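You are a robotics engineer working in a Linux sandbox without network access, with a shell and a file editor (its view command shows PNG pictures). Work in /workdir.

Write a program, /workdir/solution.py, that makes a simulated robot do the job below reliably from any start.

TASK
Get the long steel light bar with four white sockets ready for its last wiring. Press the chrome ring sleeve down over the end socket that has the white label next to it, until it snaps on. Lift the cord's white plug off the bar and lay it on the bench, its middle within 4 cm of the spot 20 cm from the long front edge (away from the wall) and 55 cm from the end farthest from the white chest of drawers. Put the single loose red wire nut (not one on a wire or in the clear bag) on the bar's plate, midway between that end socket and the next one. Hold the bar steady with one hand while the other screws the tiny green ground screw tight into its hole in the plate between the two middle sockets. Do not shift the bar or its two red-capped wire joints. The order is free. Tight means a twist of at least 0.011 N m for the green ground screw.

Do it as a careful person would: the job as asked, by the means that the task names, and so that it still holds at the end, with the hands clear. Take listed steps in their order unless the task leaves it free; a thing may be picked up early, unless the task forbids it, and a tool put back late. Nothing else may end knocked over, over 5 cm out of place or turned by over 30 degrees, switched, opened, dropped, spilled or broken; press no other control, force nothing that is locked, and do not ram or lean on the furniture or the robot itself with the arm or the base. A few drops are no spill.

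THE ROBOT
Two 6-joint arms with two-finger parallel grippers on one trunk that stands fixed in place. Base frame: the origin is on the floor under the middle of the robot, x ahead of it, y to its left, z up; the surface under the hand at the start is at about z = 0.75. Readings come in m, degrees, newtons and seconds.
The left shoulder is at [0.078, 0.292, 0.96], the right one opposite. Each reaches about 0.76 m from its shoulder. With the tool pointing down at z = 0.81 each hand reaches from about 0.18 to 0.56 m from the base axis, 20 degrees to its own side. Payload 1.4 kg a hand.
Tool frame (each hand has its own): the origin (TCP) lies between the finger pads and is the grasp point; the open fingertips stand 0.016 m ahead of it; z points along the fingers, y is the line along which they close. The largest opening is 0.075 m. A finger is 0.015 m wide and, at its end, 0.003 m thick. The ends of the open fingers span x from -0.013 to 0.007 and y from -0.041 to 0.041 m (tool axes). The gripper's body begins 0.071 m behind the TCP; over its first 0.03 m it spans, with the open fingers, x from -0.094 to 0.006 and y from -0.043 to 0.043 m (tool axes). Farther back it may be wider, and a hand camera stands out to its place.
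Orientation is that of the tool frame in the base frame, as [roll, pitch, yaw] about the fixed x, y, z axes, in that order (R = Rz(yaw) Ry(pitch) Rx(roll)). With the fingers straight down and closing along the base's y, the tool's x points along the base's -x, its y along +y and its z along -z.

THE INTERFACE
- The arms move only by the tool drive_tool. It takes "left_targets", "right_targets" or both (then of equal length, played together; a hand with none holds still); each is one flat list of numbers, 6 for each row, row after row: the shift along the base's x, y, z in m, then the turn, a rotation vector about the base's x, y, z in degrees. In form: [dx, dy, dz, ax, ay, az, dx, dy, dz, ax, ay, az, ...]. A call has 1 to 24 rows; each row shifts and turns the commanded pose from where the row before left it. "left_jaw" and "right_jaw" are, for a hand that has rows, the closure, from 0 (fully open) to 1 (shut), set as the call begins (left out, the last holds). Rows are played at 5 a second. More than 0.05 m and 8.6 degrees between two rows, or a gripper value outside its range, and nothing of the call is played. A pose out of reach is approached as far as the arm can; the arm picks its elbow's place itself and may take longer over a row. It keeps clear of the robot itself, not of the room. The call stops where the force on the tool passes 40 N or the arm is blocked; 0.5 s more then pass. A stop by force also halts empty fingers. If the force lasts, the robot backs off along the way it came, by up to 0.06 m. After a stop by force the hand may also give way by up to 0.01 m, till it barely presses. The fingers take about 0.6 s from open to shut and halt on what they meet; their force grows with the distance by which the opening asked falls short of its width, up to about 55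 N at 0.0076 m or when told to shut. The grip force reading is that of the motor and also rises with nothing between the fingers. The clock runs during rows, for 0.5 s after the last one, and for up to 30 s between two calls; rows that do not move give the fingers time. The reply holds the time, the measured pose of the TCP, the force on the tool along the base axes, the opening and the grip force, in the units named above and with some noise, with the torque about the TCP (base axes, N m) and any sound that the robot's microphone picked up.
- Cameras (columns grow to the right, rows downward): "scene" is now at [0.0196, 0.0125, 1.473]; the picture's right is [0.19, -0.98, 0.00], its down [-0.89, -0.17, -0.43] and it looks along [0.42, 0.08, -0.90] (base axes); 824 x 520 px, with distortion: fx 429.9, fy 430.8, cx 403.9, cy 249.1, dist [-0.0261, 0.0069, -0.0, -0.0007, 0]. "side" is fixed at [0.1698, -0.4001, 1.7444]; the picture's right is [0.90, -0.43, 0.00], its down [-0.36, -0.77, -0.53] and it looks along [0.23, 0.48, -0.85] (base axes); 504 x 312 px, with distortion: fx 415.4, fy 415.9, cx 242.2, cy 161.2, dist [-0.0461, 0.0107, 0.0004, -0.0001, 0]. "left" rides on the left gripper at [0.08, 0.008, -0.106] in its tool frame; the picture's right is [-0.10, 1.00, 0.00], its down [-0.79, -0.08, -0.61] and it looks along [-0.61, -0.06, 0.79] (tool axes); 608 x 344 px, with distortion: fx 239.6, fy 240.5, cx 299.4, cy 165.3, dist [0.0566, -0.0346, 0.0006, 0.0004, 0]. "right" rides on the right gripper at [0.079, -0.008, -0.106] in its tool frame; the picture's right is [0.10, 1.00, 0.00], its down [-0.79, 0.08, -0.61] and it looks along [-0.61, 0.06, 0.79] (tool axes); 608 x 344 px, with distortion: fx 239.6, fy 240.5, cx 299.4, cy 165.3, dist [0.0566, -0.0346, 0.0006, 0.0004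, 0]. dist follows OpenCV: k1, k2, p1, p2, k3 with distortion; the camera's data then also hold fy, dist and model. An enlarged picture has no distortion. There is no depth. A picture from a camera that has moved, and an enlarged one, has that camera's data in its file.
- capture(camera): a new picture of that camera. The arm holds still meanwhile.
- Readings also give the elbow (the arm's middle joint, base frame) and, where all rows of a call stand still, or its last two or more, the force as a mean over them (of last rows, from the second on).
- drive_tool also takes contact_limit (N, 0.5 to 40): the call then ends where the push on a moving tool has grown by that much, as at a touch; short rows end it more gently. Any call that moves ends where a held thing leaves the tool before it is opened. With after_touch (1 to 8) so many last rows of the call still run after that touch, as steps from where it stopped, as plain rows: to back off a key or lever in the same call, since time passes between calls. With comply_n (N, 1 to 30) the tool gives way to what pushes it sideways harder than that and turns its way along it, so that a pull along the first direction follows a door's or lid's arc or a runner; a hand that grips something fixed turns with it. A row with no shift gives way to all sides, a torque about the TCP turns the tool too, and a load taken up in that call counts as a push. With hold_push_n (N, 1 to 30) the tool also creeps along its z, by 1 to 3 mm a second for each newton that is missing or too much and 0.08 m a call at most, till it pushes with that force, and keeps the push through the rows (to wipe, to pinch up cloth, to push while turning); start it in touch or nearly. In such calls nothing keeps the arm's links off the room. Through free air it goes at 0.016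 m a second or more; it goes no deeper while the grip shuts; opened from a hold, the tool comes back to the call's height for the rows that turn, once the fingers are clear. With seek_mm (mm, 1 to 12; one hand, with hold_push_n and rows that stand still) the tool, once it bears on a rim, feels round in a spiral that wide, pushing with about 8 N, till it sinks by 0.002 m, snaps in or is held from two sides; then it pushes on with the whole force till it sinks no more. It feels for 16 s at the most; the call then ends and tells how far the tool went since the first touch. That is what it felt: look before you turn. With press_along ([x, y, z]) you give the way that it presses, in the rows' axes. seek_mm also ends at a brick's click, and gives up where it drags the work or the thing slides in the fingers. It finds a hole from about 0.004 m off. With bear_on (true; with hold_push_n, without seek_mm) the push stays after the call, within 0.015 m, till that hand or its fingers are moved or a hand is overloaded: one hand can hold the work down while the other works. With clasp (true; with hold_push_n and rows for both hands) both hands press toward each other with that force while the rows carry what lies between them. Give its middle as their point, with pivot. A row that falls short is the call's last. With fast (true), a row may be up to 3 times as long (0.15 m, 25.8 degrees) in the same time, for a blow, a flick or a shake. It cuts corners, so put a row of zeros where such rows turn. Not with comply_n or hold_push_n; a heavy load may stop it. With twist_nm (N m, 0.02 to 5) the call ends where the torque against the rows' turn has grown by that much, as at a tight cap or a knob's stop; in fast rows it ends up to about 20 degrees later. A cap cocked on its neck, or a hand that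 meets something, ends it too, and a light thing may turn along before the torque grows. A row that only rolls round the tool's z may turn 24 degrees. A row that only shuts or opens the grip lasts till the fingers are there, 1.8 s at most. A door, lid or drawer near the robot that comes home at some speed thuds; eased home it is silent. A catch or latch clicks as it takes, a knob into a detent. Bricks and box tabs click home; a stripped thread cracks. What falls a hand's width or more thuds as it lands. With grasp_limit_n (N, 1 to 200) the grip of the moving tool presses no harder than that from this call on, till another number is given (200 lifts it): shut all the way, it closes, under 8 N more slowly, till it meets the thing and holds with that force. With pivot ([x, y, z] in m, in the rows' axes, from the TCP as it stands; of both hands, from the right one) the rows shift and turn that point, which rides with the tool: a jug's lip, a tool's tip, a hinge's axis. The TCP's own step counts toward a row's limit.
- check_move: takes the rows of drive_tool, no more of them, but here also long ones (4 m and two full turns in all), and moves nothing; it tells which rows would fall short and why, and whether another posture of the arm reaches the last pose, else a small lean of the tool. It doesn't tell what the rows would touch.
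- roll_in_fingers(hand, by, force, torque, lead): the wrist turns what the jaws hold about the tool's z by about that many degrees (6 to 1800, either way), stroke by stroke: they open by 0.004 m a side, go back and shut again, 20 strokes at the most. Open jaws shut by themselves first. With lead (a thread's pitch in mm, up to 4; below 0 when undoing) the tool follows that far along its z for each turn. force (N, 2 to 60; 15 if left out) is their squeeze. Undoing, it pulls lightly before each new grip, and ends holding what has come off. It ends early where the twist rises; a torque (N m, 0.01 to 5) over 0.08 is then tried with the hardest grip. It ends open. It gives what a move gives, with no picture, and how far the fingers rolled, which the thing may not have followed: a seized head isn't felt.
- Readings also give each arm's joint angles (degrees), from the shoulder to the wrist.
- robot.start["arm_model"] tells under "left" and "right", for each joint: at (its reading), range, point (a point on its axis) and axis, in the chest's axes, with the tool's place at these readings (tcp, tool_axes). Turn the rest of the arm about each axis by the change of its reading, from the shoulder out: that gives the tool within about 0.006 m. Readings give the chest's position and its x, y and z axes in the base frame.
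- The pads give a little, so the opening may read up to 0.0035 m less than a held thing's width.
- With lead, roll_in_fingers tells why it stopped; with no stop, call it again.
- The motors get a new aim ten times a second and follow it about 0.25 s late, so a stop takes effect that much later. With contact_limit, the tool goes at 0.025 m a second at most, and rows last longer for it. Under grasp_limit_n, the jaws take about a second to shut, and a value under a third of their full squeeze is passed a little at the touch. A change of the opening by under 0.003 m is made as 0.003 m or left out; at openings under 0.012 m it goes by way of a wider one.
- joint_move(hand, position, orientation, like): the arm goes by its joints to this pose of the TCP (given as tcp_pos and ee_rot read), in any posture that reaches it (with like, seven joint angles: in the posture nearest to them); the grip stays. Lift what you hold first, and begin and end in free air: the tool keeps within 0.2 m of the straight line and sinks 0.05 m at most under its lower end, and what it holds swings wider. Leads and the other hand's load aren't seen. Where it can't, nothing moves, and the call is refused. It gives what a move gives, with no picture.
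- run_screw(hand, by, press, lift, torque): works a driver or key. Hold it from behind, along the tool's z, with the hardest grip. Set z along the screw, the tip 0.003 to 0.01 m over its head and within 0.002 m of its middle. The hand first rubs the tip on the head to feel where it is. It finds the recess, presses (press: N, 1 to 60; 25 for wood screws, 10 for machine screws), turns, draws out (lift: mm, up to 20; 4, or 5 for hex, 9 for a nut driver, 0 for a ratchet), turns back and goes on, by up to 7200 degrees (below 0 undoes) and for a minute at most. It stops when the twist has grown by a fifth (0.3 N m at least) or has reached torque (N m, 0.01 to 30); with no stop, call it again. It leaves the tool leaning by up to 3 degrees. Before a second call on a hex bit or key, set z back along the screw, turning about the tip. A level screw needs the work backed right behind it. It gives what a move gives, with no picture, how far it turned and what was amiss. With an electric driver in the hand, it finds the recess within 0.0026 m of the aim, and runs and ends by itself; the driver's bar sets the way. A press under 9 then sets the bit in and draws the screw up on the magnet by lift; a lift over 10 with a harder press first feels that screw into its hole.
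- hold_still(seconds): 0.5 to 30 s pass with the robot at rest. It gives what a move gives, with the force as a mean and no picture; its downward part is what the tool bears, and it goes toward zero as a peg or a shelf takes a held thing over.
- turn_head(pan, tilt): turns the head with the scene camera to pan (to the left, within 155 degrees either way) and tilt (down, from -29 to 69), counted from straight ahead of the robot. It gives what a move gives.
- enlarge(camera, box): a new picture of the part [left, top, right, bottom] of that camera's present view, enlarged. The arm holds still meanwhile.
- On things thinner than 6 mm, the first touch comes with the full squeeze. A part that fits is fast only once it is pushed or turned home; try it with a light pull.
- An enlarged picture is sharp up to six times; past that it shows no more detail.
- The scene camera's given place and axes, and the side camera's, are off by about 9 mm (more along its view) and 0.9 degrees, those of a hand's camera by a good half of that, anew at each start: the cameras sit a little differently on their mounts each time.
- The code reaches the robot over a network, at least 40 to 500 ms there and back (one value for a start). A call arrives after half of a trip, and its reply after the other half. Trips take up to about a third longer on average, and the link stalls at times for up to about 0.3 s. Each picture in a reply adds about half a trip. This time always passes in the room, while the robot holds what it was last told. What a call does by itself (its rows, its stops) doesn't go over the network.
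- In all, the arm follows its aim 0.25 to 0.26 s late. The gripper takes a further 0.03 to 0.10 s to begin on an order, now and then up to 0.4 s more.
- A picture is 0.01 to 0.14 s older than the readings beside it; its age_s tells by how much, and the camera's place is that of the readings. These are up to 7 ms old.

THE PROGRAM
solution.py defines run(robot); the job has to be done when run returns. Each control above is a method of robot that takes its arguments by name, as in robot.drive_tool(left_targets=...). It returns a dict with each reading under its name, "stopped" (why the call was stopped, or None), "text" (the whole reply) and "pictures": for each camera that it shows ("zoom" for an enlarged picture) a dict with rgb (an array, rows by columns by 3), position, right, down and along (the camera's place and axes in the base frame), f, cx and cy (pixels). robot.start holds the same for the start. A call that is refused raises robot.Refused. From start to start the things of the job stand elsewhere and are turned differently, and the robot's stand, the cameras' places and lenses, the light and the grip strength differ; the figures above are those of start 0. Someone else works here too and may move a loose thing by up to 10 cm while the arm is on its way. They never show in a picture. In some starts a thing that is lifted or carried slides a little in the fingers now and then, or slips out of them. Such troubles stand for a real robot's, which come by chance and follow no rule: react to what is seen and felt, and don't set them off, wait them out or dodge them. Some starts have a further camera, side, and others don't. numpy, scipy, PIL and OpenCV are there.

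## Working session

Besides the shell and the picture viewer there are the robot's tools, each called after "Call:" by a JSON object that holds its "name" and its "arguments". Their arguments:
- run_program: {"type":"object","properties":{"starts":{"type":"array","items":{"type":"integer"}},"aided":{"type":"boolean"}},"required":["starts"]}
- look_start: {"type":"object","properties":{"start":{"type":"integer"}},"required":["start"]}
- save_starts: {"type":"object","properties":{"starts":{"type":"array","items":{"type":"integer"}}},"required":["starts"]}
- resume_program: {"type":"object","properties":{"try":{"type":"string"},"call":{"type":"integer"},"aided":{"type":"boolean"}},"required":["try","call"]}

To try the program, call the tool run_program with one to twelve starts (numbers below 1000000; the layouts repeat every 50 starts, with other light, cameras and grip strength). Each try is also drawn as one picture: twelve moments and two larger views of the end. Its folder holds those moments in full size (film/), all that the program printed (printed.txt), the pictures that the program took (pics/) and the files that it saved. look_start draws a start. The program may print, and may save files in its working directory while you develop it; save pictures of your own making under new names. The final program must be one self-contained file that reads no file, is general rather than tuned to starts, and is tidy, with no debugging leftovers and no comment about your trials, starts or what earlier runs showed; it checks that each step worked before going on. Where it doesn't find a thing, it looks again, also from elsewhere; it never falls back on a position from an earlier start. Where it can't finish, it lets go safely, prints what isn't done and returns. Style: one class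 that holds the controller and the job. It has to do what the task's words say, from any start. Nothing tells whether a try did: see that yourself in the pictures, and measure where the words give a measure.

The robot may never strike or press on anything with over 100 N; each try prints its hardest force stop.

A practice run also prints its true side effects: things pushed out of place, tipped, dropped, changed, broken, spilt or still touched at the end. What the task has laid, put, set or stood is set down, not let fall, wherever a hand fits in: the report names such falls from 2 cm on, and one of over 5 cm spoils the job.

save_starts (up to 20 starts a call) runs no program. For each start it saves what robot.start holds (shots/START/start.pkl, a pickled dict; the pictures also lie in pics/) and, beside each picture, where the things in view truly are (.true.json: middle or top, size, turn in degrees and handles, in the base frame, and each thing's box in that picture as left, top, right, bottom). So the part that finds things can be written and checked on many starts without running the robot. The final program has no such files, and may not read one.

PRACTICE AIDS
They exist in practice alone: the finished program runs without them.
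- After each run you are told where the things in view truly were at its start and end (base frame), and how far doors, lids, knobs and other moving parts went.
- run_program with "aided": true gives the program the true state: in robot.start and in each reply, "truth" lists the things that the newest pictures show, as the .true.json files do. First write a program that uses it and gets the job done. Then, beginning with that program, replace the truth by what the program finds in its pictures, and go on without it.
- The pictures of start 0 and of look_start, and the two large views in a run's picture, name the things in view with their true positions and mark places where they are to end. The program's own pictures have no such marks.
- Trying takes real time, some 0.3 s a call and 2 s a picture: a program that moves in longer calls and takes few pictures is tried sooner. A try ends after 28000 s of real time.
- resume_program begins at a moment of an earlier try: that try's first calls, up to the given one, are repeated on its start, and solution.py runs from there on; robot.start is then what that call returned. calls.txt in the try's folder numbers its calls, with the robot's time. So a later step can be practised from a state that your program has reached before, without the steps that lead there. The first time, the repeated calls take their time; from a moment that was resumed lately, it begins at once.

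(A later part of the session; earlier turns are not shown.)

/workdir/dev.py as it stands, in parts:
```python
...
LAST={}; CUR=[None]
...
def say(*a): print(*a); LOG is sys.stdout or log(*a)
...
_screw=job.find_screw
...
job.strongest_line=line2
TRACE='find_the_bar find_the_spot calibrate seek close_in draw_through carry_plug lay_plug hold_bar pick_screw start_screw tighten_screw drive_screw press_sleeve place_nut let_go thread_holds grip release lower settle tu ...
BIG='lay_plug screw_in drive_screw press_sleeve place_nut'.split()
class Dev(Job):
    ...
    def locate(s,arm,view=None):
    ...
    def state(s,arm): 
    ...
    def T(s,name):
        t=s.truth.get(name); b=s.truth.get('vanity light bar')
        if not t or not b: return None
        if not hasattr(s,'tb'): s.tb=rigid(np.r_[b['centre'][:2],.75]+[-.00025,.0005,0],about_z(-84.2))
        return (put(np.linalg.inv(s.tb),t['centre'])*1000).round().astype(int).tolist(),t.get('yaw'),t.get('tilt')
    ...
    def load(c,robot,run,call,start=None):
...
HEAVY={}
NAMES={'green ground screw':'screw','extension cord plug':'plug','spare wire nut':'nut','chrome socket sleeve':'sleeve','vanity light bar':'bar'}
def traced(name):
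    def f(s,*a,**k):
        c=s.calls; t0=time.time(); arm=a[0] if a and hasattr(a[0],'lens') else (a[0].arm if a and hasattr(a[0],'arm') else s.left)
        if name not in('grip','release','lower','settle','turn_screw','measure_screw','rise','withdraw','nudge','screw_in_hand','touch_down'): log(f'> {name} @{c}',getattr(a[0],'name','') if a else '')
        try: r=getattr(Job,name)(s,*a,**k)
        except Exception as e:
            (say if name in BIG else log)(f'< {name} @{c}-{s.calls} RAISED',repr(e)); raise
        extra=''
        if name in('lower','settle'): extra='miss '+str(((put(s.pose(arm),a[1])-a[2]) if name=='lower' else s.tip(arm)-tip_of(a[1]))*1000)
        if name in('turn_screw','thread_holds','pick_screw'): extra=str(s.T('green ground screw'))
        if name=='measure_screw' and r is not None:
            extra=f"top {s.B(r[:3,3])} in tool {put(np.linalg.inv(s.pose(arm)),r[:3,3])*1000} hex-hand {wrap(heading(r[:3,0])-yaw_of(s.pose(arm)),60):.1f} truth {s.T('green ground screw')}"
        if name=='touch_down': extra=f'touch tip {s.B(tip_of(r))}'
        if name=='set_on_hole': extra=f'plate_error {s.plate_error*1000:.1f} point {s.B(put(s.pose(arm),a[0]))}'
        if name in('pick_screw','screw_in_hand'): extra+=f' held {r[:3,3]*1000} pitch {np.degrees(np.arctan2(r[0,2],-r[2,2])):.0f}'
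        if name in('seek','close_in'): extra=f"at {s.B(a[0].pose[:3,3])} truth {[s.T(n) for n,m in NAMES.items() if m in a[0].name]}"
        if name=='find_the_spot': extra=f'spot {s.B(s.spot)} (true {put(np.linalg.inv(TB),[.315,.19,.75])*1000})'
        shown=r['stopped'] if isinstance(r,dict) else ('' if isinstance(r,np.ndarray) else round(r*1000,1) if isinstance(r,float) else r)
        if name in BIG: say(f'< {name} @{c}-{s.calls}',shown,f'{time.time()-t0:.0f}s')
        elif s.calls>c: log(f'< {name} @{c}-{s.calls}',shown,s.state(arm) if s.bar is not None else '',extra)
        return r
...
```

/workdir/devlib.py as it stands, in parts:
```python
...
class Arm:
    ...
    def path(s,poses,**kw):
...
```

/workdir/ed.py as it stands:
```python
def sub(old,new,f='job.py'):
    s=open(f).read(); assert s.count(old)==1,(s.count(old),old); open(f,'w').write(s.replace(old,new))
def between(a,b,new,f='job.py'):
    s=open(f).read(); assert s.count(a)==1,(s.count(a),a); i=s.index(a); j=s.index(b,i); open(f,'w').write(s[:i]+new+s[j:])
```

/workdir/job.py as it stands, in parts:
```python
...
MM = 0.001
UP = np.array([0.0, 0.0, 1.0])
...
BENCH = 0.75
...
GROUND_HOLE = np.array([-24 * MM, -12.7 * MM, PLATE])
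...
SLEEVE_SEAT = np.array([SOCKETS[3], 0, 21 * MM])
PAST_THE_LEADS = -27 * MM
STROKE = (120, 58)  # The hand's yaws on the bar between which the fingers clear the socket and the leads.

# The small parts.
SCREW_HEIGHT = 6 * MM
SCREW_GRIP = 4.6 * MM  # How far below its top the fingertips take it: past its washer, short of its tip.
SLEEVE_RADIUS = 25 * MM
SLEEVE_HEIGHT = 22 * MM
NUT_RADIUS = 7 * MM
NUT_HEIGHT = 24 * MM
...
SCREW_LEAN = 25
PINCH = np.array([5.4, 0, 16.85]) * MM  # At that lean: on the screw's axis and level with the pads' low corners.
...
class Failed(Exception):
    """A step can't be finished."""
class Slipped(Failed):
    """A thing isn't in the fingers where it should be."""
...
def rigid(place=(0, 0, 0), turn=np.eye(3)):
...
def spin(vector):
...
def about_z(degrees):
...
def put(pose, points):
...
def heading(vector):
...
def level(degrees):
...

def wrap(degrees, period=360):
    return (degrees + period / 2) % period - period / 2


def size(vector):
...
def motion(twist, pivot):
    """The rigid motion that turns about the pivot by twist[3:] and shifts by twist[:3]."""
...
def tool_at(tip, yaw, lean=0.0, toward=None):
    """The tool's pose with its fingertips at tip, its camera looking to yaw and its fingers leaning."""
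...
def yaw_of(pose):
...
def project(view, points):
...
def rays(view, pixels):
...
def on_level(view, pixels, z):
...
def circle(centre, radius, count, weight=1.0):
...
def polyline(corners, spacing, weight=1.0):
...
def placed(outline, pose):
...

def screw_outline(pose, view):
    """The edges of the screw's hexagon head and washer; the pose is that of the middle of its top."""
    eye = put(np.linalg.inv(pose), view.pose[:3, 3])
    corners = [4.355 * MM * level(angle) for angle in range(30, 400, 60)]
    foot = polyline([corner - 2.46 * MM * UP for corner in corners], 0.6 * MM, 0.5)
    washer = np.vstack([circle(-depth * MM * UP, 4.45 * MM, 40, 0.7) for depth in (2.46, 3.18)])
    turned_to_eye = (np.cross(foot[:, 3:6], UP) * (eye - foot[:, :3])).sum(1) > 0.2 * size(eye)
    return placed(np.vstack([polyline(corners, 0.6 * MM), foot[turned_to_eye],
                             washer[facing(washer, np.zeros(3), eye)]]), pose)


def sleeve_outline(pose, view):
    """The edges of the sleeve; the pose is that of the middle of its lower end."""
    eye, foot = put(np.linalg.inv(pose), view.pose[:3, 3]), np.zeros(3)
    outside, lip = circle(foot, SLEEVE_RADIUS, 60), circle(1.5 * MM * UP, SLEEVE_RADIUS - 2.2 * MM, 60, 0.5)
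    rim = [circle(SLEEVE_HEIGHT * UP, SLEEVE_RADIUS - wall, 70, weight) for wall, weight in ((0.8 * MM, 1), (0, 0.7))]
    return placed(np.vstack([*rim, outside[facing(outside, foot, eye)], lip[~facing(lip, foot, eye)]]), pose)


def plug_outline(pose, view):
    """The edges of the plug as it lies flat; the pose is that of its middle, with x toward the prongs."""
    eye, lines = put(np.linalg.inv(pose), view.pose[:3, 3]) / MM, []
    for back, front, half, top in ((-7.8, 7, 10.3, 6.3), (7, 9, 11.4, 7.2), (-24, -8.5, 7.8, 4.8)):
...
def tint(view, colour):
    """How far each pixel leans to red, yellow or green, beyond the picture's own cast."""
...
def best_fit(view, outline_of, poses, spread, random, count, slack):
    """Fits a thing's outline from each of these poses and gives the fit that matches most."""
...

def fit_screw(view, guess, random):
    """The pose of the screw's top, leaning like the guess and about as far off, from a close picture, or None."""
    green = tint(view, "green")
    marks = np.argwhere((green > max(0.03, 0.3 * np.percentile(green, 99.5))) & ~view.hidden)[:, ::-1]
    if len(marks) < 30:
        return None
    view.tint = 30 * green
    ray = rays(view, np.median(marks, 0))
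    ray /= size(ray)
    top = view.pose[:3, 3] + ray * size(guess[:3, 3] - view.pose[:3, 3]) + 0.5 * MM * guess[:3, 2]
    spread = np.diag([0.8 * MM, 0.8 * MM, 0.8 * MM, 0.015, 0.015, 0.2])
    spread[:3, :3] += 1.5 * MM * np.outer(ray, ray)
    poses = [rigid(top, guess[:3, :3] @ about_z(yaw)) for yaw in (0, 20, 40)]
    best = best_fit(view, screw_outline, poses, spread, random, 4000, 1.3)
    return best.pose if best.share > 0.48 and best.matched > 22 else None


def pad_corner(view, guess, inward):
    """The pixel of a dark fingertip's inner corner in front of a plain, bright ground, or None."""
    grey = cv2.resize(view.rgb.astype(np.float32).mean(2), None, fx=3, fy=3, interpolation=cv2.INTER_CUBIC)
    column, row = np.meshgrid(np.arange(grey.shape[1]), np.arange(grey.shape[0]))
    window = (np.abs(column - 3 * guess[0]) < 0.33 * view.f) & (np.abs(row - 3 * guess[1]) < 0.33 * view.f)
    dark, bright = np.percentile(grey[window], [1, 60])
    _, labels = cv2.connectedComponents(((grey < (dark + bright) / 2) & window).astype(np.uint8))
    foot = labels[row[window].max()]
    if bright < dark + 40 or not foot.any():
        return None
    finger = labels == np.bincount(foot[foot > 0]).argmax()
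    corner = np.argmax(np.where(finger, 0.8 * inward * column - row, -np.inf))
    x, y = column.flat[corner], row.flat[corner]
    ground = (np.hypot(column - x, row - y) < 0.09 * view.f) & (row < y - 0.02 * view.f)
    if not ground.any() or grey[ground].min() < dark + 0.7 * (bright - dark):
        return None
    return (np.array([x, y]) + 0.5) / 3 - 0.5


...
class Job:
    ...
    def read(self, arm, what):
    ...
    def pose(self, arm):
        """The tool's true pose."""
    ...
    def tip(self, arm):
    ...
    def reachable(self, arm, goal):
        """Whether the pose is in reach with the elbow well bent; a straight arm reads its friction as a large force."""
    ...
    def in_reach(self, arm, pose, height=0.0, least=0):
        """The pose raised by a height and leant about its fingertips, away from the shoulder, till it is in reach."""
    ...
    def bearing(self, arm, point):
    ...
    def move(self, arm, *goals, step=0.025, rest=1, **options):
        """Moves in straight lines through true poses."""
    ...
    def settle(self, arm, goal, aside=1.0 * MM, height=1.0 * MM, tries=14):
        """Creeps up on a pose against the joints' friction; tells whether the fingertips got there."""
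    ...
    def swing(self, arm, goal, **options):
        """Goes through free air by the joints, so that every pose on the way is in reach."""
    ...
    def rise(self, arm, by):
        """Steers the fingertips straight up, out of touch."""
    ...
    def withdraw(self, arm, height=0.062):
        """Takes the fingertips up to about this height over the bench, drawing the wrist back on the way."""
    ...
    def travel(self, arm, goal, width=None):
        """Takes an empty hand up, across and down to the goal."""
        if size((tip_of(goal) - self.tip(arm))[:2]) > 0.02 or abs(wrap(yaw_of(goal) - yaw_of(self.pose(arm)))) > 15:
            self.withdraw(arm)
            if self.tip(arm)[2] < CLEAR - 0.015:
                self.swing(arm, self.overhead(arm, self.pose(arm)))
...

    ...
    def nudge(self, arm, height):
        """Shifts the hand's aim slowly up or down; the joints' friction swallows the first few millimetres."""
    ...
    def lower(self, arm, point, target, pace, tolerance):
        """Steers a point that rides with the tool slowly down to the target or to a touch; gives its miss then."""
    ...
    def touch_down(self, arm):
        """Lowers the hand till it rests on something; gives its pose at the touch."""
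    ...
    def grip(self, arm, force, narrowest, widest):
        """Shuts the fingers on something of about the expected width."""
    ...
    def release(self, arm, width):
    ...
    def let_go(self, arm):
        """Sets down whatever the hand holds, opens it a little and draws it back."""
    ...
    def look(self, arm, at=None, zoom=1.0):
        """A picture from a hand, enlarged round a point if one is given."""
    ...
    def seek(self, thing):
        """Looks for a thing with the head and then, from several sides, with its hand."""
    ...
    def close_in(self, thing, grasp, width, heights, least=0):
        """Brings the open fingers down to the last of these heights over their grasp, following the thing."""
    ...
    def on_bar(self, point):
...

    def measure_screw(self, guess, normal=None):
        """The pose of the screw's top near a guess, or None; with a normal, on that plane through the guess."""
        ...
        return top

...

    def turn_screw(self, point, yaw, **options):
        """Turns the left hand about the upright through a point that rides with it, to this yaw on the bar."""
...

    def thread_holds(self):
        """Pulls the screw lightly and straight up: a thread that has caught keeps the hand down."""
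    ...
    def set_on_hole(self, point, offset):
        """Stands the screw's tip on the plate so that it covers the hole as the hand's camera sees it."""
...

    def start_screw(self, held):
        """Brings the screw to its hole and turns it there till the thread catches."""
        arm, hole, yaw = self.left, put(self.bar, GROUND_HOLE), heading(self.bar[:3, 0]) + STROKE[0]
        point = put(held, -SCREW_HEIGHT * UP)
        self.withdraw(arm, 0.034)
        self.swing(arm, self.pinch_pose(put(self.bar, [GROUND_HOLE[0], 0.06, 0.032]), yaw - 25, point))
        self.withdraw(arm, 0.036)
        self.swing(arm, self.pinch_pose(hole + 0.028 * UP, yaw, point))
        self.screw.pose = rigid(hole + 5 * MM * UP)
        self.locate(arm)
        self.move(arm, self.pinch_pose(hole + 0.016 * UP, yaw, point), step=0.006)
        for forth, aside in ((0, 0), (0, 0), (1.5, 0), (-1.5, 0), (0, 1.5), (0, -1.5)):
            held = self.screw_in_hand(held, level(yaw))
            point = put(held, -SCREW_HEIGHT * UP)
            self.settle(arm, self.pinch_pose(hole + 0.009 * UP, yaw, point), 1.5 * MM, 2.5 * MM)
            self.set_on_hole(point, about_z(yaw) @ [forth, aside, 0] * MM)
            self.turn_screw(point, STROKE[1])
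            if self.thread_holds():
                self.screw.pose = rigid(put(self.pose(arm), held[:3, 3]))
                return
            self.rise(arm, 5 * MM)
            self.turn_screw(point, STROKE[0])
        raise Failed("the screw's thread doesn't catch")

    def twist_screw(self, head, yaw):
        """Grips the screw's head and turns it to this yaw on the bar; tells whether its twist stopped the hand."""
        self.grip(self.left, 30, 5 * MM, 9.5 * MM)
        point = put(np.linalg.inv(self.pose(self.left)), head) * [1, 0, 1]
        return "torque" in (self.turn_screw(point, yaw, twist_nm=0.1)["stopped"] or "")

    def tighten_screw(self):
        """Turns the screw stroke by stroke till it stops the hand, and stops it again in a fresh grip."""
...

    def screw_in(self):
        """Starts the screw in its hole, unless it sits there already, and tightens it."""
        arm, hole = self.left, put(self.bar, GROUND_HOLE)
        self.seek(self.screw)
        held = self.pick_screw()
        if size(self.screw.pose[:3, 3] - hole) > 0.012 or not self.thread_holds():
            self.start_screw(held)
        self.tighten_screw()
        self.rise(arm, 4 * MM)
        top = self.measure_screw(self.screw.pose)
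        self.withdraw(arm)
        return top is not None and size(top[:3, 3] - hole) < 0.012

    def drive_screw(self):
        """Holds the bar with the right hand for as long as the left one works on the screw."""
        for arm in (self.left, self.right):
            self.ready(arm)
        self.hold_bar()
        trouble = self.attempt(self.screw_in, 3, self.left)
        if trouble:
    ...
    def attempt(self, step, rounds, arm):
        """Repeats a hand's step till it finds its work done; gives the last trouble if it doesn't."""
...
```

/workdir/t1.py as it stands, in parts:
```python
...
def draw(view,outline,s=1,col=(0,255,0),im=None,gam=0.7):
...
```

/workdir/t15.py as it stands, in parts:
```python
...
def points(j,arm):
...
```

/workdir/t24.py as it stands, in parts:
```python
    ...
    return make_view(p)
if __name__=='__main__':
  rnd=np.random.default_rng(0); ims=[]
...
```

```bash
cd /workdir; cat > t32.py <<'E'
from dev import *
import t24, job
def outline2(pose, view):
    eye = put(np.linalg.inv(pose), view.pose[:3, 3]) / MM
    corners = np.array([4.355 * level(angle) for angle in range(30, 400, 60)])
    parts = [polyline(corners, 0.6), polyline(corners - 2.46 * UP, 0.6, 0.5), circle(-6 * UP, 2, 20, 0.7)]
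    parts += [circle(-depth * UP, 4.45, 40, 0.7) for depth in (2.46, 3.18)]
    parts += [polyline([corner, corner - 2.46 * UP], 0.6, 0.5) for corner in corners[1:]]
    parts += [polyline([2.05 * level(heading(eye) + side) - z * UP for z in (3.3, 5.7)], 0.6, 0.7) for side in (-90, 90)]
    outline = np.vstack(parts)
    sight = outline[:, None, :3] + np.arange(0.3, 9, 0.3)[:, None] * eye / size(eye)
    depth, radius = -sight[..., 2], np.linalg.norm(sight[..., :2], axis=2)
    flats = np.abs(sight @ np.transpose([level(angle) for angle in (0, 60, 120)])).max(2)
    inside = np.select([depth < 0, depth < 2.46, depth < 3.18, depth < 6], [False, flats < 3.75, radius < 4.4, radius < 2], False)
    return placed(outline[~inside.any(1)] * [MM, MM, MM, 1, 1, 1, 1], pose)
def lying(view,near,random,dbg=False):
    green = tint(view, "green")
    marks = np.argwhere((green > max(0.03, 0.3 * np.percentile(green, 99.5))) & ~view.hidden)[:, ::-1]
    view.tint = 30 * green
    ray = rays(view, np.median(marks, 0)); ray /= size(ray)
    middle = view.pose[:3, 3] + ray * size(near - view.pose[:3, 3])
    spread = np.diag([0.6 * MM, 0.6 * MM, 0.6 * MM, 0.03, 0.03, 0.15])
    spread[:3, :3] += 1.5 * MM * np.outer(ray, ray)
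    res=[]
    for tilt in (0,58,90,180):
        turns=[about_z(y)@spin([0,np.radians(tilt),0]) for y in range(0,360 if 0<tilt<180 else 60,20)]
        poses=[rigid(middle+2.2*MM*t[:,2],t) for t in turns]
        b=job._b(view,outline2,poses,spread,random,600,1.3); b=job._b(view,outline2,[b.pose],spread,random,2000,1.3); res.append(b)
    return res
job._b=_best if '_best' in dir() else None
import dev; job._b=dev._best
if __name__=='__main__':
    rnd=np.random.default_rng(0); ims=[]
    V=[pickle.load(open(f'runs/049_start229/d{n}_screw.pkl','rb')) for n in('032','126','143')]
    items=[(v,on_level(v,v.centre if 0 else np.array([304,172.]),BENCH+.004)) for v,b in V]
    for f in sorted(glob.glob('runs/052_start229/pics/*zoom*.png'))[-2:]:
        v=t24.load(f); items.append((v,on_level(v,np.array([330,250.]),BENCH+.005)))
    for v,near in items:
        t=time.time(); res=lying(v,near,rnd); print([(r.matched,round(r.share,2)) for r in res],round(time.time()-t,1))
        b=max(res,key=lambda r:r.matched*r.share); u,w=project(v,b.pose[:3,3]).astype(int); u=np.clip(u,100,500); w=np.clip(w,100,244)
        im=draw(v,outline2(b.pose,v)); ims.append(np.vstack([v.rgb[w-100:w+100,u-100:u+100,::-1],im[w-100:w+100,u-100:u+100]]))
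    cv2.imwrite('v/a.png',np.hstack(ims))
E
python t32.py
```

```text
[(94, 0.69), (37, 0.3), (44, 0.34), (32, 0.27)] 6.1
[(44, 0.33), (73, 0.52), (34, 0.24), (32, 0.27)] 5.6
[(40, 0.29), (71, 0.5), (47, 0.35), (37, 0.3)] 5.7
[(52, 0.35), (57, 0.46), (34, 0.25), (28, 0.23)] 6.5
[(33, 0.24), (66, 0.55), (44, 0.33), (35, 0.28)] 6.7
```

View /workdir/v/a.png

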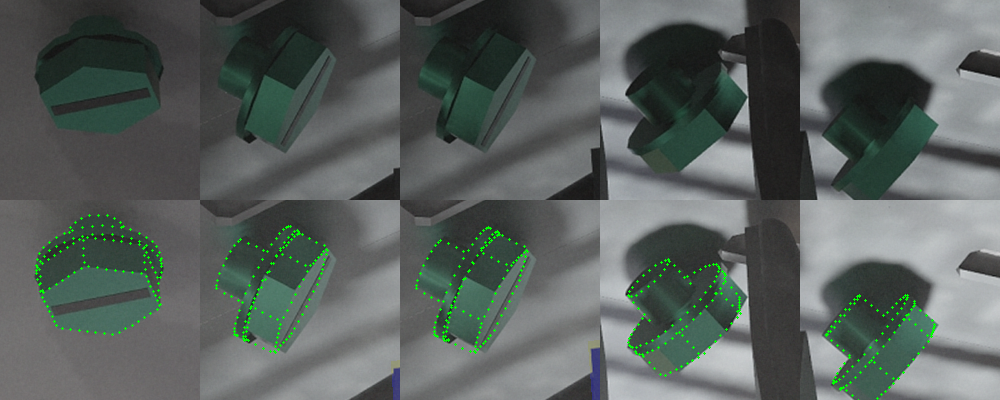

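```bash
cd /workdir; cat > t33.py <<'E'
from t32 import *
import re
rnd=np.random.default_rng(0); items=[]
for f in sorted(glob.glob('runs/04[89]_*/log.txt')):
    L=open(f).read().split('\n'); k=0
    for i,l in enumerate(L):
        m=re.match(r'  fit#(\d+) screw (\d+) ([\d.]+) \[(.*?)\]',l)
        if m and 'start229' not in f:
            k+=1
            if k<=7 and rnd.random()<.5 or rnd.random()<.08: items.append((f[:-7]+f'd{int(m[1]):03d}_screw.pkl',np.array(m[4].split(),float)*MM,'w 1' not in L[i+1][:90].split('lean')[-1][:10]))
old=job.screw_outline; R=[]; job.best_fit=dev._best
for f,p,inhand in items:
    v,bar=pickle.load(open(f,'rb')); g=rigid(put(bar,p)); out=[]
    for o in (old,outline2):
        job.screw_outline=o; r=[]
        def bf(*a): r.append(dev._best(*a)); return r[-1]
        job.best_fit=bf; job.fit_screw(v,g,rnd); out.append(r[0])
    d=(out[1].pose[:3,3]-out[0].pose[:3,3])@v.pose[:3,:3]*1000
    R.append([inhand,out[0].matched,out[0].share,out[1].matched,out[1].share,*d])
R=np.array(R); np.set_printoptions(precision=2)
for h in (0,1): print(h,(R[:,0]==h).sum()); print(np.percentile(R[R[:,0]==h][:,1:],[0,5,50,95,100],axis=0))
E
python t33.py
```

```text
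0 84
[[ 61.     0.6   77.     0.56  -0.11  -0.2   -0.88]
 [ 64.     0.64  79.45   0.58  -0.06  -0.11  -0.45]
 [ 71.     0.7   91.     0.66  -0.01  -0.03   0.28]
 [ 79.7    0.8   97.     0.72   0.03   0.07   1.44]
 [ 86.     0.83 106.     0.78   0.04   0.14   1.98]]
1 23
[[33.    0.61 42.    0.62 -0.07 -0.01 -2.65]
 [35.    0.7  47.1   0.63 -0.03  0.   -2.21]
 [46.    0.78 56.    0.71  0.01  0.08 -1.01]
 [52.9   0.86 60.9   0.78  0.13  0.23 -0.06]
 [53.    0.87 63.    0.81  0.3   0.24  0.16]]
```

```bash
cd /workdir; cat > t34.py <<'E'
from t32 import *
import re
rnd=np.random.default_rng(0); items=[]
for f in sorted(glob.glob('runs/04[89]_*/log.txt')):
    L=open(f).read().split('\n'); k=0
    for i,l in enumerate(L):
        m=re.match(r'  fit#(\d+) screw (\d+) ([\d.]+) \[(.*?)\]',l)
        if m and 'w 1' not in L[i+1][:130].split('lean')[-1][:10]: items.append((f[:-7]+f'd{int(m[1]):03d}_screw.pkl',np.array(m[4].split(),float)*MM,L[i+1].split('truth')[-1][-12:]))
def free(view,guess):
    green = tint(view, "green")
    marks = np.argwhere((green > max(0.03, 0.3 * np.percentile(green, 99.5))) & ~view.hidden)[:, ::-1]
    view.tint = 30 * green
    ray = rays(view, np.median(marks, 0)); ray /= size(ray)
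    middle = view.pose[:3, 3] + ray * size(guess[:3,3] - view.pose[:3, 3])
    spread = np.diag([0.8 * MM, 0.8 * MM, 0.8 * MM, 0.15, 0.15, 0.2])
    spread[:3, :3] += 1.5 * MM * np.outer(ray, ray)
    turns=[spin(k*0.35*level(a))@guess[:3,:3]@about_z(y) for y in (0,20,40) for k,a in [(0,0)]+[(1,a) for a in range(0,360,90)]]
    b=dev._best(view,outline2,[rigid(middle+1.5*MM*t[:,2],t) for t in turns],spread,rnd,1500,1.3)
    return dev._best(view,outline2,[b.pose],spread,rnd,3000,1.3)
out=[];ims=[]
for f,p,tr in items:
    if 'start229' not in f and rnd.random()<.4: continue
    v,bar=pickle.load(open(f,'rb')); t=time.time(); b=free(v,rigid(put(bar,p))); tilt=np.degrees(np.arccos(b.pose[2,2]))
    out.append(f"{tilt:.0f}/{tr.split(',')[-1].strip(' )')} {b.matched} {b.share:.2f}")
    if 'start229' in f and len(ims)<6:
        u,w=project(v,b.pose[:3,3]).astype(int); u=np.clip(u,100,500); w=np.clip(w,100,244); ims.append(draw(v,outline2(b.pose,v))[w-100:w+100,u-100:u+100])
print(' | '.join(out),time.time()-t); cv2.imwrite('v/a.png',np.hstack(ims))
E
python t34.py
```

```text
0/0 49 0.66 | 1/1 60 0.76 | 0/0 56 0.72 | 1/0 60 0.80 | 1/1 53 0.74 | 1/0 52 0.69 | 1/0 60 0.85 | 0/0 54 0.72 | 1/1 62 0.82 | 1/0 42 0.66 | 1/1 44 0.66 | 1/0 51 0.66 | 1/1 57 0.75 | 0/0 51 0.71 | 1/0 56 0.78 | 1/1 61 0.81 | 0/0 62 0.84 | 5/3 53 0.66 | 0/0 50 0.70 | 1/0 58 0.79 | 6/5 61 0.76 | 2/1 50 0.68 | 0/0 58 0.72 | 22/22 63 0.72 | 21/6.8 Fz 1.0 59 0.66 | 22/6.8 Fz 0.4 61 0.69 | 24/6.8 Fz 1.0 59 0.67 | 29/6.8 Fz 0.3 70 0.77 | 35/6.8 Fz 0.5 73 0.78 | 1/0 58 0.76 | 2/1 52 0.68 | 1/0 49 0.64 | 2/1 55 0.74 | 1/1 52 0.67 | 1/0 55 0.71 | 1/0 55 0.67 | 5/4 48 0.66 | 1/0 52 0.69 | 1/0 55 0.75 | 1/1 60 0.79 | 0/0 53 0.64 | 0/0 46 0.64 2.671658992767334
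```

View /workdir/v/a.png

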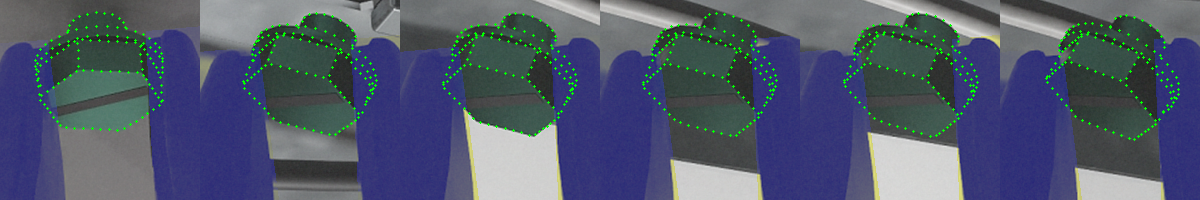

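```bash
cd /workdir; python - <<'E'
from ed import *
sub('''SCREW_HEIGHT = 6 * MM
SCREW_GRIP = 4.6 * MM  # How far below its top the fingertips take it: past its washer, short of its tip.
''','''SCREW_HEIGHT = 6 * MM
SCREW_HEAD = np.array([0, 0, -1.6]) * MM  # The middle of its head, from its top.
SCREW_JUT = 1.4 * MM  # How far it is to jut out below the fingertips.
SCREW_RESTS = (0, 58, 90, 180)  # The tilts at which it can lie.
''')
sub('''PAST_THE_LEADS = -27 * MM
''','''FREE_BENCH = np.array([-0.3, -0.18, 0])
PAST_THE_LEADS = -27 * MM
''')
sub('''def wrap(degrees, period=360):''','''def tilt_of(pose):
    return np.degrees(np.arctan2(size(pose[:2, 2]), pose[2, 2]))


def wrap(degrees, period=360):''')
between('''def screw_outline(pose, view):''','''def sleeve_outline(''','''def screw_outline(pose, view):
    """The edges of the screw that the camera can see; the pose is that of the middle of its top."""
    eye = put(np.linalg.inv(pose), view.pose[:3, 3])
    corners = np.array([4.355 * level(angle) for angle in range(30, 400, 60)])
    walls = [[2.05 * level(heading(eye) + side) - depth * UP for depth in (3.3, 5.7)] for side in (-90, 90)]
    outline = np.vstack([polyline(corners, 0.6), polyline(corners - 2.46 * UP, 0.6, 0.5),
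                         *(polyline([corner, corner - 2.46 * UP], 0.6, 0.5) for corner in corners[1:]),
                         *(circle(-depth * UP, 4.45, 40, 0.7) for depth in (2.46, 3.18)),
                         *(polyline(wall, 0.6, 0.7) for wall in walls), circle(-6 * UP, 2, 20, 0.7)])
    sight = outline[:, None, :3] + np.arange(0.3, 9, 0.3)[:, None] * eye / size(eye)
    depth, radius = -sight[..., 2], np.linalg.norm(sight[..., :2], axis=2)
    head = np.abs(sight @ np.transpose([level(angle) for angle in (0, 60, 120)])).max(2) < 3.75
    solid = np.select([depth < 0, depth < 2.46, depth < 3.18, depth < 6], [False, head, radius < 4.4, radius < 2], False)
    return placed(outline[~solid.any(1)] * [MM, MM, MM, 1, 1, 1, 1], pose)


def screw_height(pose):
    """How high the screw's top is over the ground that it rests on."""
    return max(depth * pose[2, 2] + radius * size(pose[:2, 2]) for depth, radius in ((6, 2), (3.18, 3.77), (0, 3.77))) * MM


''')
between('''def fit_screw(view, guess, random):''','''def pad_corner(''','''def fit_screw(view, near, turns, wobble, random):
    """The pose of the screw's top in a close picture, or None. It is turned about like one of these turns."""
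    green = tint(view, "green")
    marks = np.argwhere((green > max(0.03, 0.3 * np.percentile(green, 99.5))) & ~view.hidden)[:, ::-1]
    if len(marks) < 30:
        return None
    view.tint = 30 * green
    ray = rays(view, np.median(marks, 0))
    ray /= size(ray)
    middle = view.pose[:3, 3] + ray * (size(near - view.pose[:3, 3]) + MM)
    spread = np.diag([0.8 * MM, 0.8 * MM, 0.8 * MM, wobble, wobble, 0.2])
    spread[:3, :3] += 1.5 * MM * np.outer(ray, ray)
    poses = [rigid(middle - turn @ SCREW_HEAD, turn) for turn in turns]
    best = best_fit(view, screw_outline, poses, spread, random, max(800, 12000 // len(poses)), 1.3)
    if len(poses) > 3:
        best = best_fit(view, screw_outline, [best.pose], spread, random, 3000, 1.3)
    return best.pose if best.share > 0.42 and best.matched > 28 else None


''')
between('''    def measure_screw(self, guess, normal=None):''','''    def turn_screw(''','''    def measure_screw(self, guess, normal=None, tilts=(0,)):
        """The pose of the screw's top, or None. It lies at one of these tilts from the guess.

        With a normal, it is taken to lie on that plane through the guess.
        """
        view = self.look(self.left, guess[:3, 3], 8)
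        turns = [guess[:3, :3] @ about_z(yaw) @ spin([0, np.radians(tilt), 0])
                 for tilt in tilts for yaw in range(0, 360 if tilt % 180 else 60, 20)]
        top, eye = fit_screw(view, guess[:3, 3], turns, 0.1 if any(tilts) else 0.015, self.random), view.pose[:3, 3]
        if top is not None and normal is not None:
            top[:3, 3] = eye + (top[:3, 3] - eye) * ((guess[:3, 3] - eye) @ normal) / ((top[:3, 3] - eye) @ normal)
        return top

    def pinch_pose(self, place, yaw, point=PINCH):
        """The left hand's pose for the screw, with a point that rides with it at this place."""
        pose = self.in_reach(self.left, tool_at(place, yaw, SCREW_LEAN))
        return rigid(place - put(pose, point)) @ pose

    def measure_head(self, normal=None):
        """Looks at the screw as it rests between the open fingers; gives the place for the pinch."""
        top = self.measure_screw(self.screw.pose, normal)
        if top is None:
            raise Slipped("the screw isn't between the fingers")
        self.screw.pose[:3, 3] = top[:3, 3]
        return np.r_[put(top, SCREW_HEAD)[:2], top[2, 3] - screw_height(self.screw.pose) + SCREW_JUT]

    def screw_in_hand(self, held, normal):
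        """The pose of the screw's top in the tool's frame, given that it has moved on a plane if at all."""
        pose = self.pose(self.left)
        top = self.measure_screw(pose @ held, normal, (0, 20))
        held = held if top is None else np.linalg.inv(pose) @ top
        return rigid(put(held, SCREW_HEAD) * [0, -1, 0]) @ held

    def approach_screw(self):
        """Brings the open fingers just over the screw; if it lies on its side, so that they close across it."""
        def grasp(screw):
            return self.pinch_pose(screw[:3, 3] - (SCREW_HEIGHT - SCREW_JUT) * UP, yaw)

        self.seek(self.screw)
        yaw = self.bearing(self.left, self.screw.pose[:3, 3])
        self.close_in(self.screw, grasp, 0.016, (0.04, 0.02, 0.009))
        top = self.measure_screw(self.screw.pose, tilts=SCREW_RESTS)
        if top is None:
            raise Slipped("the screw can't be made out")
        if 30 < tilt_of(top) < 150:
            across = heading(-top[:3, 2])
            yaw = across + 180 * (abs(wrap(across - yaw)) > 100)
            self.close_in(self.screw, grasp, 0.016, (0.04, 0.02, 0.009))
        if tilt_of(top) > 30:
            self.screw.pose[:3, :3] = top[:3, :3]

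    def pick_screw(self):
        """Takes the screw by its head, the fingertips just off the ground; gives its top's pose in the tool's frame."""
        arm = self.left
        self.lower(arm, PINCH, self.measure_head() - MM * UP, 1.5 * MM, 1.5 * MM)
        floor = put(self.touch_down(arm), PINCH)[2]
        self.screw.pose[2, 3] = floor + screw_height(self.screw.pose)
        for _ in range(16):
            target = self.measure_head(UP)
            miss = put(self.pose(arm), PINCH) - target
            if -0.9 * MM < miss[2] < 0.6 * MM and size(miss[:2]) < 1.6 * MM:
                self.grip(arm, 30, 5 * MM, 9.5 * MM)
                if put(self.pose(arm), PINCH)[2] > floor + 0.4 * MM:
                    return self.screw_in_hand(np.linalg.inv(self.pose(arm)) @ self.screw.pose, UP)
                self.release(arm, 0.016)
                continue
            if miss[2] < 0.6 * MM or size(miss[:2]) > 1.2 * MM + 0.3 * miss[2]:
                self.rise(arm, 2 * MM - min(miss[2], MM))
            self.lower(arm, PINCH, target, 0.7 * MM, 0.7 * MM)
            self.nudge(arm, 2 * MM)
        raise Failed("the fingers don't come to rest at the screw's head")

    def stand_screw(self, held):
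        """Sets a tilted screw down on the free bench: upright, or else so that the next grip can turn it up."""
        arm, place = self.left, put(self.bar, FREE_BENCH)
        yaw = self.bearing(arm, place)
        pose = tool_at(place, yaw, SCREW_LEAN)
        axis = (pose @ held)[:3, 2] - 0.1 * level(yaw) * (tilt_of(pose @ held) > 150)
        if axis @ level(yaw) > 0.5:
            turn = np.radians(-100) * UP
        else:
            turn = np.radians(min(tilt_of(pose @ held), 63)) * np.cross(axis, UP) / size(axis[:2])
        pose = motion(np.r_[0, 0, 0, turn], place) @ pose
        self.travel(arm, self.in_reach(arm, pose, 0.035))
        self.settle(arm, self.in_reach(arm, pose, 0.012), 3 * MM, 3 * MM)
        self.touch_down(arm)
        self.nudge(arm, 5 * MM)
        self.release(arm, 0.02)
        self.screw.pose = rigid(put(self.pose(arm), held[:3, 3]))

''')
between('''    def start_screw(self, held):''','''    def twist_screw(''','''    def start_screw(self, held):
        """Brings the screw to its hole and turns it there till the thread catches."""
        arm, hole, yaw = self.left, put(self.bar, GROUND_HOLE), heading(self.bar[:3, 0]) + STROKE[0]
        point, side = put(held, -SCREW_HEIGHT * UP), np.sign(self.on_bar(self.tip(arm))[1])
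        self.withdraw(arm, 0.034)
        self.swing(arm, self.pinch_pose(put(self.bar, [GROUND_HOLE[0], side * 0.06, 0.032]), yaw - 25, point))
        self.withdraw(arm, 0.036)
        self.swing(arm, self.pinch_pose(hole + 0.028 * UP, yaw, point))
        self.screw.pose = rigid(hole + 5 * MM * UP)
        self.locate(arm)
        self.move(arm, self.pinch_pose(hole + 0.016 * UP, yaw, point), step=0.006)
        for forth, aside in ((0, 0), (0, 0), (1.5, 0), (-1.5, 0), (0, 1.5), (0, -1.5)):
            held = self.screw_in_hand(held, level(yaw))
            if tilt_of(self.pinch_pose(hole, yaw) @ held) > 10:
                self.stand_screw(held)
                raise Slipped("the screw has tilted in the fingers")
            point = put(held, -SCREW_HEIGHT * UP)
            self.settle(arm, self.pinch_pose(hole + 0.009 * UP, yaw, point), 1.5 * MM, 2.5 * MM)
            self.set_on_hole(point, about_z(yaw) @ [forth, aside, 0] * MM)
            self.turn_screw(point, STROKE[1])
            if self.thread_holds():
                self.screw.pose = rigid(put(self.pose(arm), held[:3, 3]))
                return
            self.rise(arm, 5 * MM)
            self.turn_screw(point, STROKE[0])
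        raise Failed("the screw's thread doesn't catch")

''')
between('''    def screw_in(self):''','''    def drive_screw(''','''    def screw_in(self):
        """One round of work on the screw: stands it up, or starts it in its hole if need be and tightens it."""
        arm, hole = self.left, put(self.bar, GROUND_HOLE)
        self.approach_screw()
        held = self.pick_screw()
        if tilt_of(self.screw.pose) > 30:
            self.stand_screw(held)
            return False
        if size(self.screw.pose[:3, 3] - hole) > 0.012 or not self.thread_holds():
            self.start_screw(held)
        self.tighten_screw()
        self.rise(arm, 4 * MM)
        top = self.measure_screw(self.screw.pose)
        self.withdraw(arm)
        return top is not None and size(top[:3, 3] - hole) < 0.012

''')
sub("self.attempt(self.screw_in, 3, self.left)","self.attempt(self.screw_in, 6, self.left)")
sub('"""Takes an empty hand up, across and down to the goal."""','"""Takes the hand up, across and down to the goal."""')
sub("fetch_sleeve sleeve_on_socket'","fetch_sleeve sleeve_on_socket approach_screw stand_screw'",'dev.py')
sub('''extra+=f' held {r[:3,3]*1000} pitch {np.degrees(np.arctan2(r[0,2],-r[2,2])):.0f}\'''','''extra+=f' held {r[:3,3]*1000} tilt {tilt_of(s.pose(arm)@r):.0f}\'''','dev.py')
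sub("if name in('turn_screw','thread_holds','pick_screw'):","if name in('turn_screw','thread_holds','pick_screw','stand_screw','approach_screw'):",'dev.py')
E
cat > t30.py <<'E'
from dev import *
import json
for st in range(50):
    S=pickle.load(open(f'shots/{st}/start.pkl','rb'))
    class R: start=S
    t=[x for f in glob.glob(f'shots/{st}/pics/*.true.json') for x in (lambda t:t if isinstance(t,list) else t.get('things',t))(json.load(open(f)))]
    b=tuple(np.round([x for x in t if x['name']=='vanity light bar'][0]['centre'][:2],2))
    if b in LAST: continue
    LAST[b]=1; j=Job(R); j.bar=rigid([b[0],b[1],.75],about_z(-84.2)); p=put(j.bar,FREE_BENCH); be=j.bearing(j.left,p)
    print(st,b,round(be),[(y,l,int(j.reachable(j.left,tool_at(p,be+y,l))),int(j.reachable(j.left,tool_at(p+.035*UP,be+y,l)))) for y,l in ((0,-38),(0,0),(0,25),(0,45),(-100,25),(80,25),(100,25))])
E
python t30.py
```

```text
0 (0.51, 0.07) 12 [(0, -38, 1, 1), (0, 0, 1, 1), (0, 25, 1, 1), (0, 45, 0, 0), (-100, 25, 1, 1), (80, 25, 1, 1), (100, 25, 1, 1)]
2 (0.51, 0.02) 0 [(0, -38, 1, 1), (0, 0, 1, 1), (0, 25, 1, 1), (0, 45, 0, 0), (-100, 25, 1, 1), (80, 25, 1, 1), (100, 25, 1, 1)]
4 (0.56, 0.07) 10 [(0, -38, 1, 0), (0, 0, 1, 1), (0, 25, 1, 1), (0, 45, 1, 1), (-100, 25, 1, 1), (80, 25, 1, 1), (100, 25, 1, 1)]
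6 (0.56, 0.12) 19 [(0, -38, 0, 0), (0, 0, 1, 1), (0, 25, 1, 1), (0, 45, 1, 1), (-100, 25, 1, 1), (80, 25, 1, 1), (100, 25, 1, 1)]
9 (0.51, 0.12) 23 [(0, -38, 1, 1), (0, 0, 1, 1), (0, 25, 1, 1), (0, 45, 0, 1), (-100, 25, 1, 1), (80, 25, 1, 1), (100, 25, 1, 1)]
```

```bash
cd /workdir; python - <<'E'
from ed import *
sub('''FREE_BENCH = np.array([-0.3, -0.18, 0])
''','')
sub('''        arm, place = self.left, put(self.bar, FREE_BENCH)
        yaw = self.bearing(arm, place)
        pose = tool_at(place, yaw, SCREW_LEAN)''','''        arm, yaw = self.left, -20
        place = np.r_[arm.points[0, :2], BENCH] + 0.25 * level(15)  # Here the hand can lean far either way.
        pose = tool_at(place, yaw, SCREW_LEAN)''')
sub('''        if axis @ level(yaw) > 0.5:
            turn = np.radians(-100) * UP''','''        if axis @ level(yaw) > 0.3:
            turn = np.radians(-70) * UP''')
E
python - <<'E'
from dev import *
class R: start=pickle.load(open('shots/0/start.pkl','rb'))
j=Job(R); a=j.left; p=np.r_[a.points[0,:2],BENCH]+0.25*level(15); print(p*1000)
print([(y,l,int(j.reachable(a,tool_at(p,y,l))),int(j.reachable(a,tool_at(p+.035*UP,y,l)))) for y,l in ((-20,-38),(-20,0),(-20,25),(-20,43),(-90,25),(90,25),(110,25),(15,25))])
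E
cat > solution.py <<'E'
import sys; sys.path.insert(0,'/workdir')
from dev import *
def run(robot):
    s=Dev.load(robot,49,178,229); arm=s.left; T=lambda k: say(k,s.calls,s.state(arm),s.T('green ground screw'))
    held=rigid(np.array([2.6,0,13.2])*MM,spin([0,np.radians(25),0])@np.diag([-1.,1,-1]))
    held=s.screw_in_hand(held,level(yaw_of(s.pose(arm)))); T(f'tilt {tilt_of(s.pose(arm)@held):.0f}')
    s.stand_screw(held); T('stood'); s.let_go(arm); T('clear')
    rnd=np.random.default_rng(1)
    for k in range(8):
        try:
            s.approach_screw(); T(f'seen tilt {tilt_of(s.screw.pose):.0f}')
            held=s.pick_screw(); T(f'picked {held[:3,3]*1000}')
            if tilt_of(s.screw.pose)>30: s.stand_screw(held); T('stood')
            else:
                s.withdraw(arm,0.036); s.move(arm,motion(np.r_[0,0,0,rnd.normal(size=3)*[.15,.15,.8]],s.tip(arm))@s.pose(arm)); s.release(arm,0.012); T('DROPPED')
        except Failed as e: T(repr(e)); s.let_go(arm)
E
```

```text
[301.5 364.5 750. ]
[(-20, -38, 1, 1), (-20, 0, 1, 1), (-20, 25, 1, 1), (-20, 43, 1, 1), (-90, 25, 1, 1), (90, 25, 1, 1), (110, 25, 1, 1), (15, 25, 1, 1)]
```

Call:
{"name": "resume_program", "arguments": {"try": "049_start229", "call": 178, "aided": true}}

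```text
start 229: the program ran to its end; ended at 1368 s after 520 calls; force stops 0; side effects: light bar is still touched; picture: runs/054_start229/film.png
truly, at the start (base frame, m): fourth lampholder middle [0.529, -0.147, 0.767], turned to 0.0 degrees (shut -2.0, open 2.0); extension cord plug middle [0.506, -0.038, 0.76], turned -121.0 degrees; bench top top [0.46, -0.11, 0.75], turned -90.0 degrees; spare wire nut middle [0.349, -0.078, 0.762], turned 110.0 degrees; light bar last gap top [0.514, -0.076, 0.752], turned -84.0 degrees; vanity light bar middle [0.507, 0.069, 0.76], turned -84.0 degrees; wire nut middle [0.428, 0.068, 0.757], turned -127.0 degrees; wire nut middle [0.418, 0.044, 0.757], turned -152.0 degrees; second lampholder middle [0.499, 0.142, 0.767], turned to 0.0 degrees (shut -2.0, open 2.0); neutral cord tail middle [0.431, -0.015, 0.753]; live cord tail middle [0.447, 0.001, 0.753]; white lead middle [0.494, 0.016, 0.78]; black lead middle [0.501, 0.012, 0.784]; split cord end middle [0.438, -0.062, 0.752], turned -90.0 degrees; extension cord middle [0.442, -0.062, 0.754]; first lampholder middle [0.485, 0.286, 0.767], turned to 0.0 degrees (shut -2.0, open 2.0)
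truly, at the end (base frame, m): fourth lampholder middle [0.53, -0.146, 0.767], turned to 0.0 degrees (shut -2.0, open 2.0); extension cord plug middle [0.307, 0.195, 0.758], turned 148.0 degrees; bench top top [0.46, -0.11, 0.75], turned -90.0 degrees; spare wire nut middle [0.349, -0.078, 0.762], turned 110.0 degrees; light bar last gap top [0.515, -0.075, 0.752], turned -84.0 degrees; vanity light bar middle [0.507, 0.07, 0.76], turned -84.0 degrees; green ground screw middle [0.298, 0.378, 0.753], turned -78.0 degrees; split cord end middle [0.438, -0.062, 0.752], turned -90.0 degrees; extension cord middle [0.416, -0.024, 0.754]; neutral cord tail middle [0.431, -0.015, 0.753]; third lampholder middle [0.515, -0.002, 0.767], turned to 0.0 degrees (shut -2.0, open 2.0); live cord tail middle [0.446, 0.001, 0.752]; black lead middle [0.501, 0.013, 0.783]; white lead middle [0.494, 0.016, 0.78]; mounting crossbar middle [0.625, -0.141, 0.751], turned -111.0 degrees; chrome socket sleeve middle [0.57, -0.25, 0.761], turned -90.0 degrees
truly, parts that move: fourth lampholder turns from -2 (shut) to 2 (open) degrees: 0 at the start, 0 to 0 on the way, 0 at the end; second lampholder turns from -2 (shut) to 2 (open) degrees: 0 at the start, 0 to 0 on the way, 0 at the end; first lampholder turns from -2 (shut) to 2 (open) degrees: 0 at the start, 0 to 0 on the way, 0 at the end; reset button slides from 0 (shut) to 3 (open) mm: -0 at the start, -0 to -0 on the way, -0 at the end; third lampholder turns from -2 (shut) to 2 (open) degrees: 0 at the start, 0 to 0 on the way, 0 at the end
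tilt 22 179 L tip [-27.1 -11.9  21.5] yaw 120 lean 25 w 6.8 Fz -0.4 ([-26, -15, 20], -22.0, 22)
stood 195 L tip [-326.8 -173.5    6.5] yaw 76 lean 33 w 19.8 Fz 3.2 ([-327, -177, 3], -78.0, 13)
clear 201 L tip [-328.7 -172.6   62.9] yaw 73 lean 34 w 23.8 Fz -0.4 ([-328, -177, 3], -78.0, 0)
seen tilt 0 239 L tip [-324.5 -177.2   34.3] yaw 99 lean 26 w 15.8 Fz 1.2 ([-328, -177, 3], -78.0, 0)
Slipped("the screw isn't between the fingers") 249 L tip [-324.2 -178.6   35.4] yaw 99 lean 25 w 15.8 Fz -1.7 ([-328, -177, 3], -78.0, 0)
seen tilt 0 289 L tip [-326.1 -174.6   32.7] yaw 99 lean 25 w 15.8 Fz 1.4 ([-328, -177, 3], -78.0, 0)
Slipped("the screw isn't between the fingers") 299 L tip [-326.3 -176.7   33.9] yaw 99 lean 25 w 15.8 Fz -2.8 ([-328, -177, 3], -78.0, 0)
seen tilt 0 341 L tip [-325.8 -174.4   33.2] yaw 98 lean 25 w 15.8 Fz 2.0 ([-328, -177, 3], -78.0, 0)
Slipped("the screw isn't between the fingers") 362 L tip [-326.2 -178.7   36.3] yaw 98 lean 25 w 15.8 Fz -2.2 ([-328, -177, 3], -78.0, 0)
seen tilt 0 402 L tip [-327.7 -174.7   33.7] yaw 99 lean 25 w 15.8 Fz 0.1 ([-328, -177, 3], -78.0, 0)
Slipped("the screw isn't between the fingers") 419 L tip [-327.1 -179.9   36.7] yaw 99 lean 25 w 15.8 Fz -3.6 ([-328, -177, 3], -78.0, 0)
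seen tilt 0 459 L tip [-326.7 -175.5   35.8] yaw 98 lean 25 w 15.8 Fz 1.5 ([-328, -177, 3], -78.0, 0)
Slipped("the screw isn't between the fingers") 478 L tip [-325.8 -179.7   38.4] yaw 98 lean 25 w 15.8 Fz -2.9 ([-328, -177, 3], -78.0, 0)
seen tilt 0 518 L tip [-327.3 -176.3   35.2] yaw 99 lean 25 w 15.8 Fz 2.1 ([-328, -177, 3], -78.0, 0)
Slipped("the screw isn't between the fingers") 546 L tip [-326.  -181.3   38.5] yaw 99 lean 25 w 15.8 Fz -2.6 ([-328, -177, 3], -78.0, 0)
seen tilt 0 586 L tip [-326.4 -174.7   34.9] yaw 98 lean 26 w 15.8 Fz 1.0 ([-328, -177, 3], -78.0, 0)
Slipped("the screw isn't between the fingers") 617 L tip [-325.6 -180.5   40.3] yaw 98 lean 25 w 15.8 Fz -2.0 ([-328, -177, 3], -78.0, 0)
seen tilt 0 657 L tip [-327.7 -174.3   33. ] yaw 99 lean 25 w 15.8 Fz 0.9 ([-328, -177, 3], -78.0, 0)
Slipped("the screw isn't between the fingers") 696 L tip [-326.6 -181.5   38.8] yaw 99 lean 25 w 15.8 Fz -1.7 ([-328, -177, 3], -78.0, 0)
```

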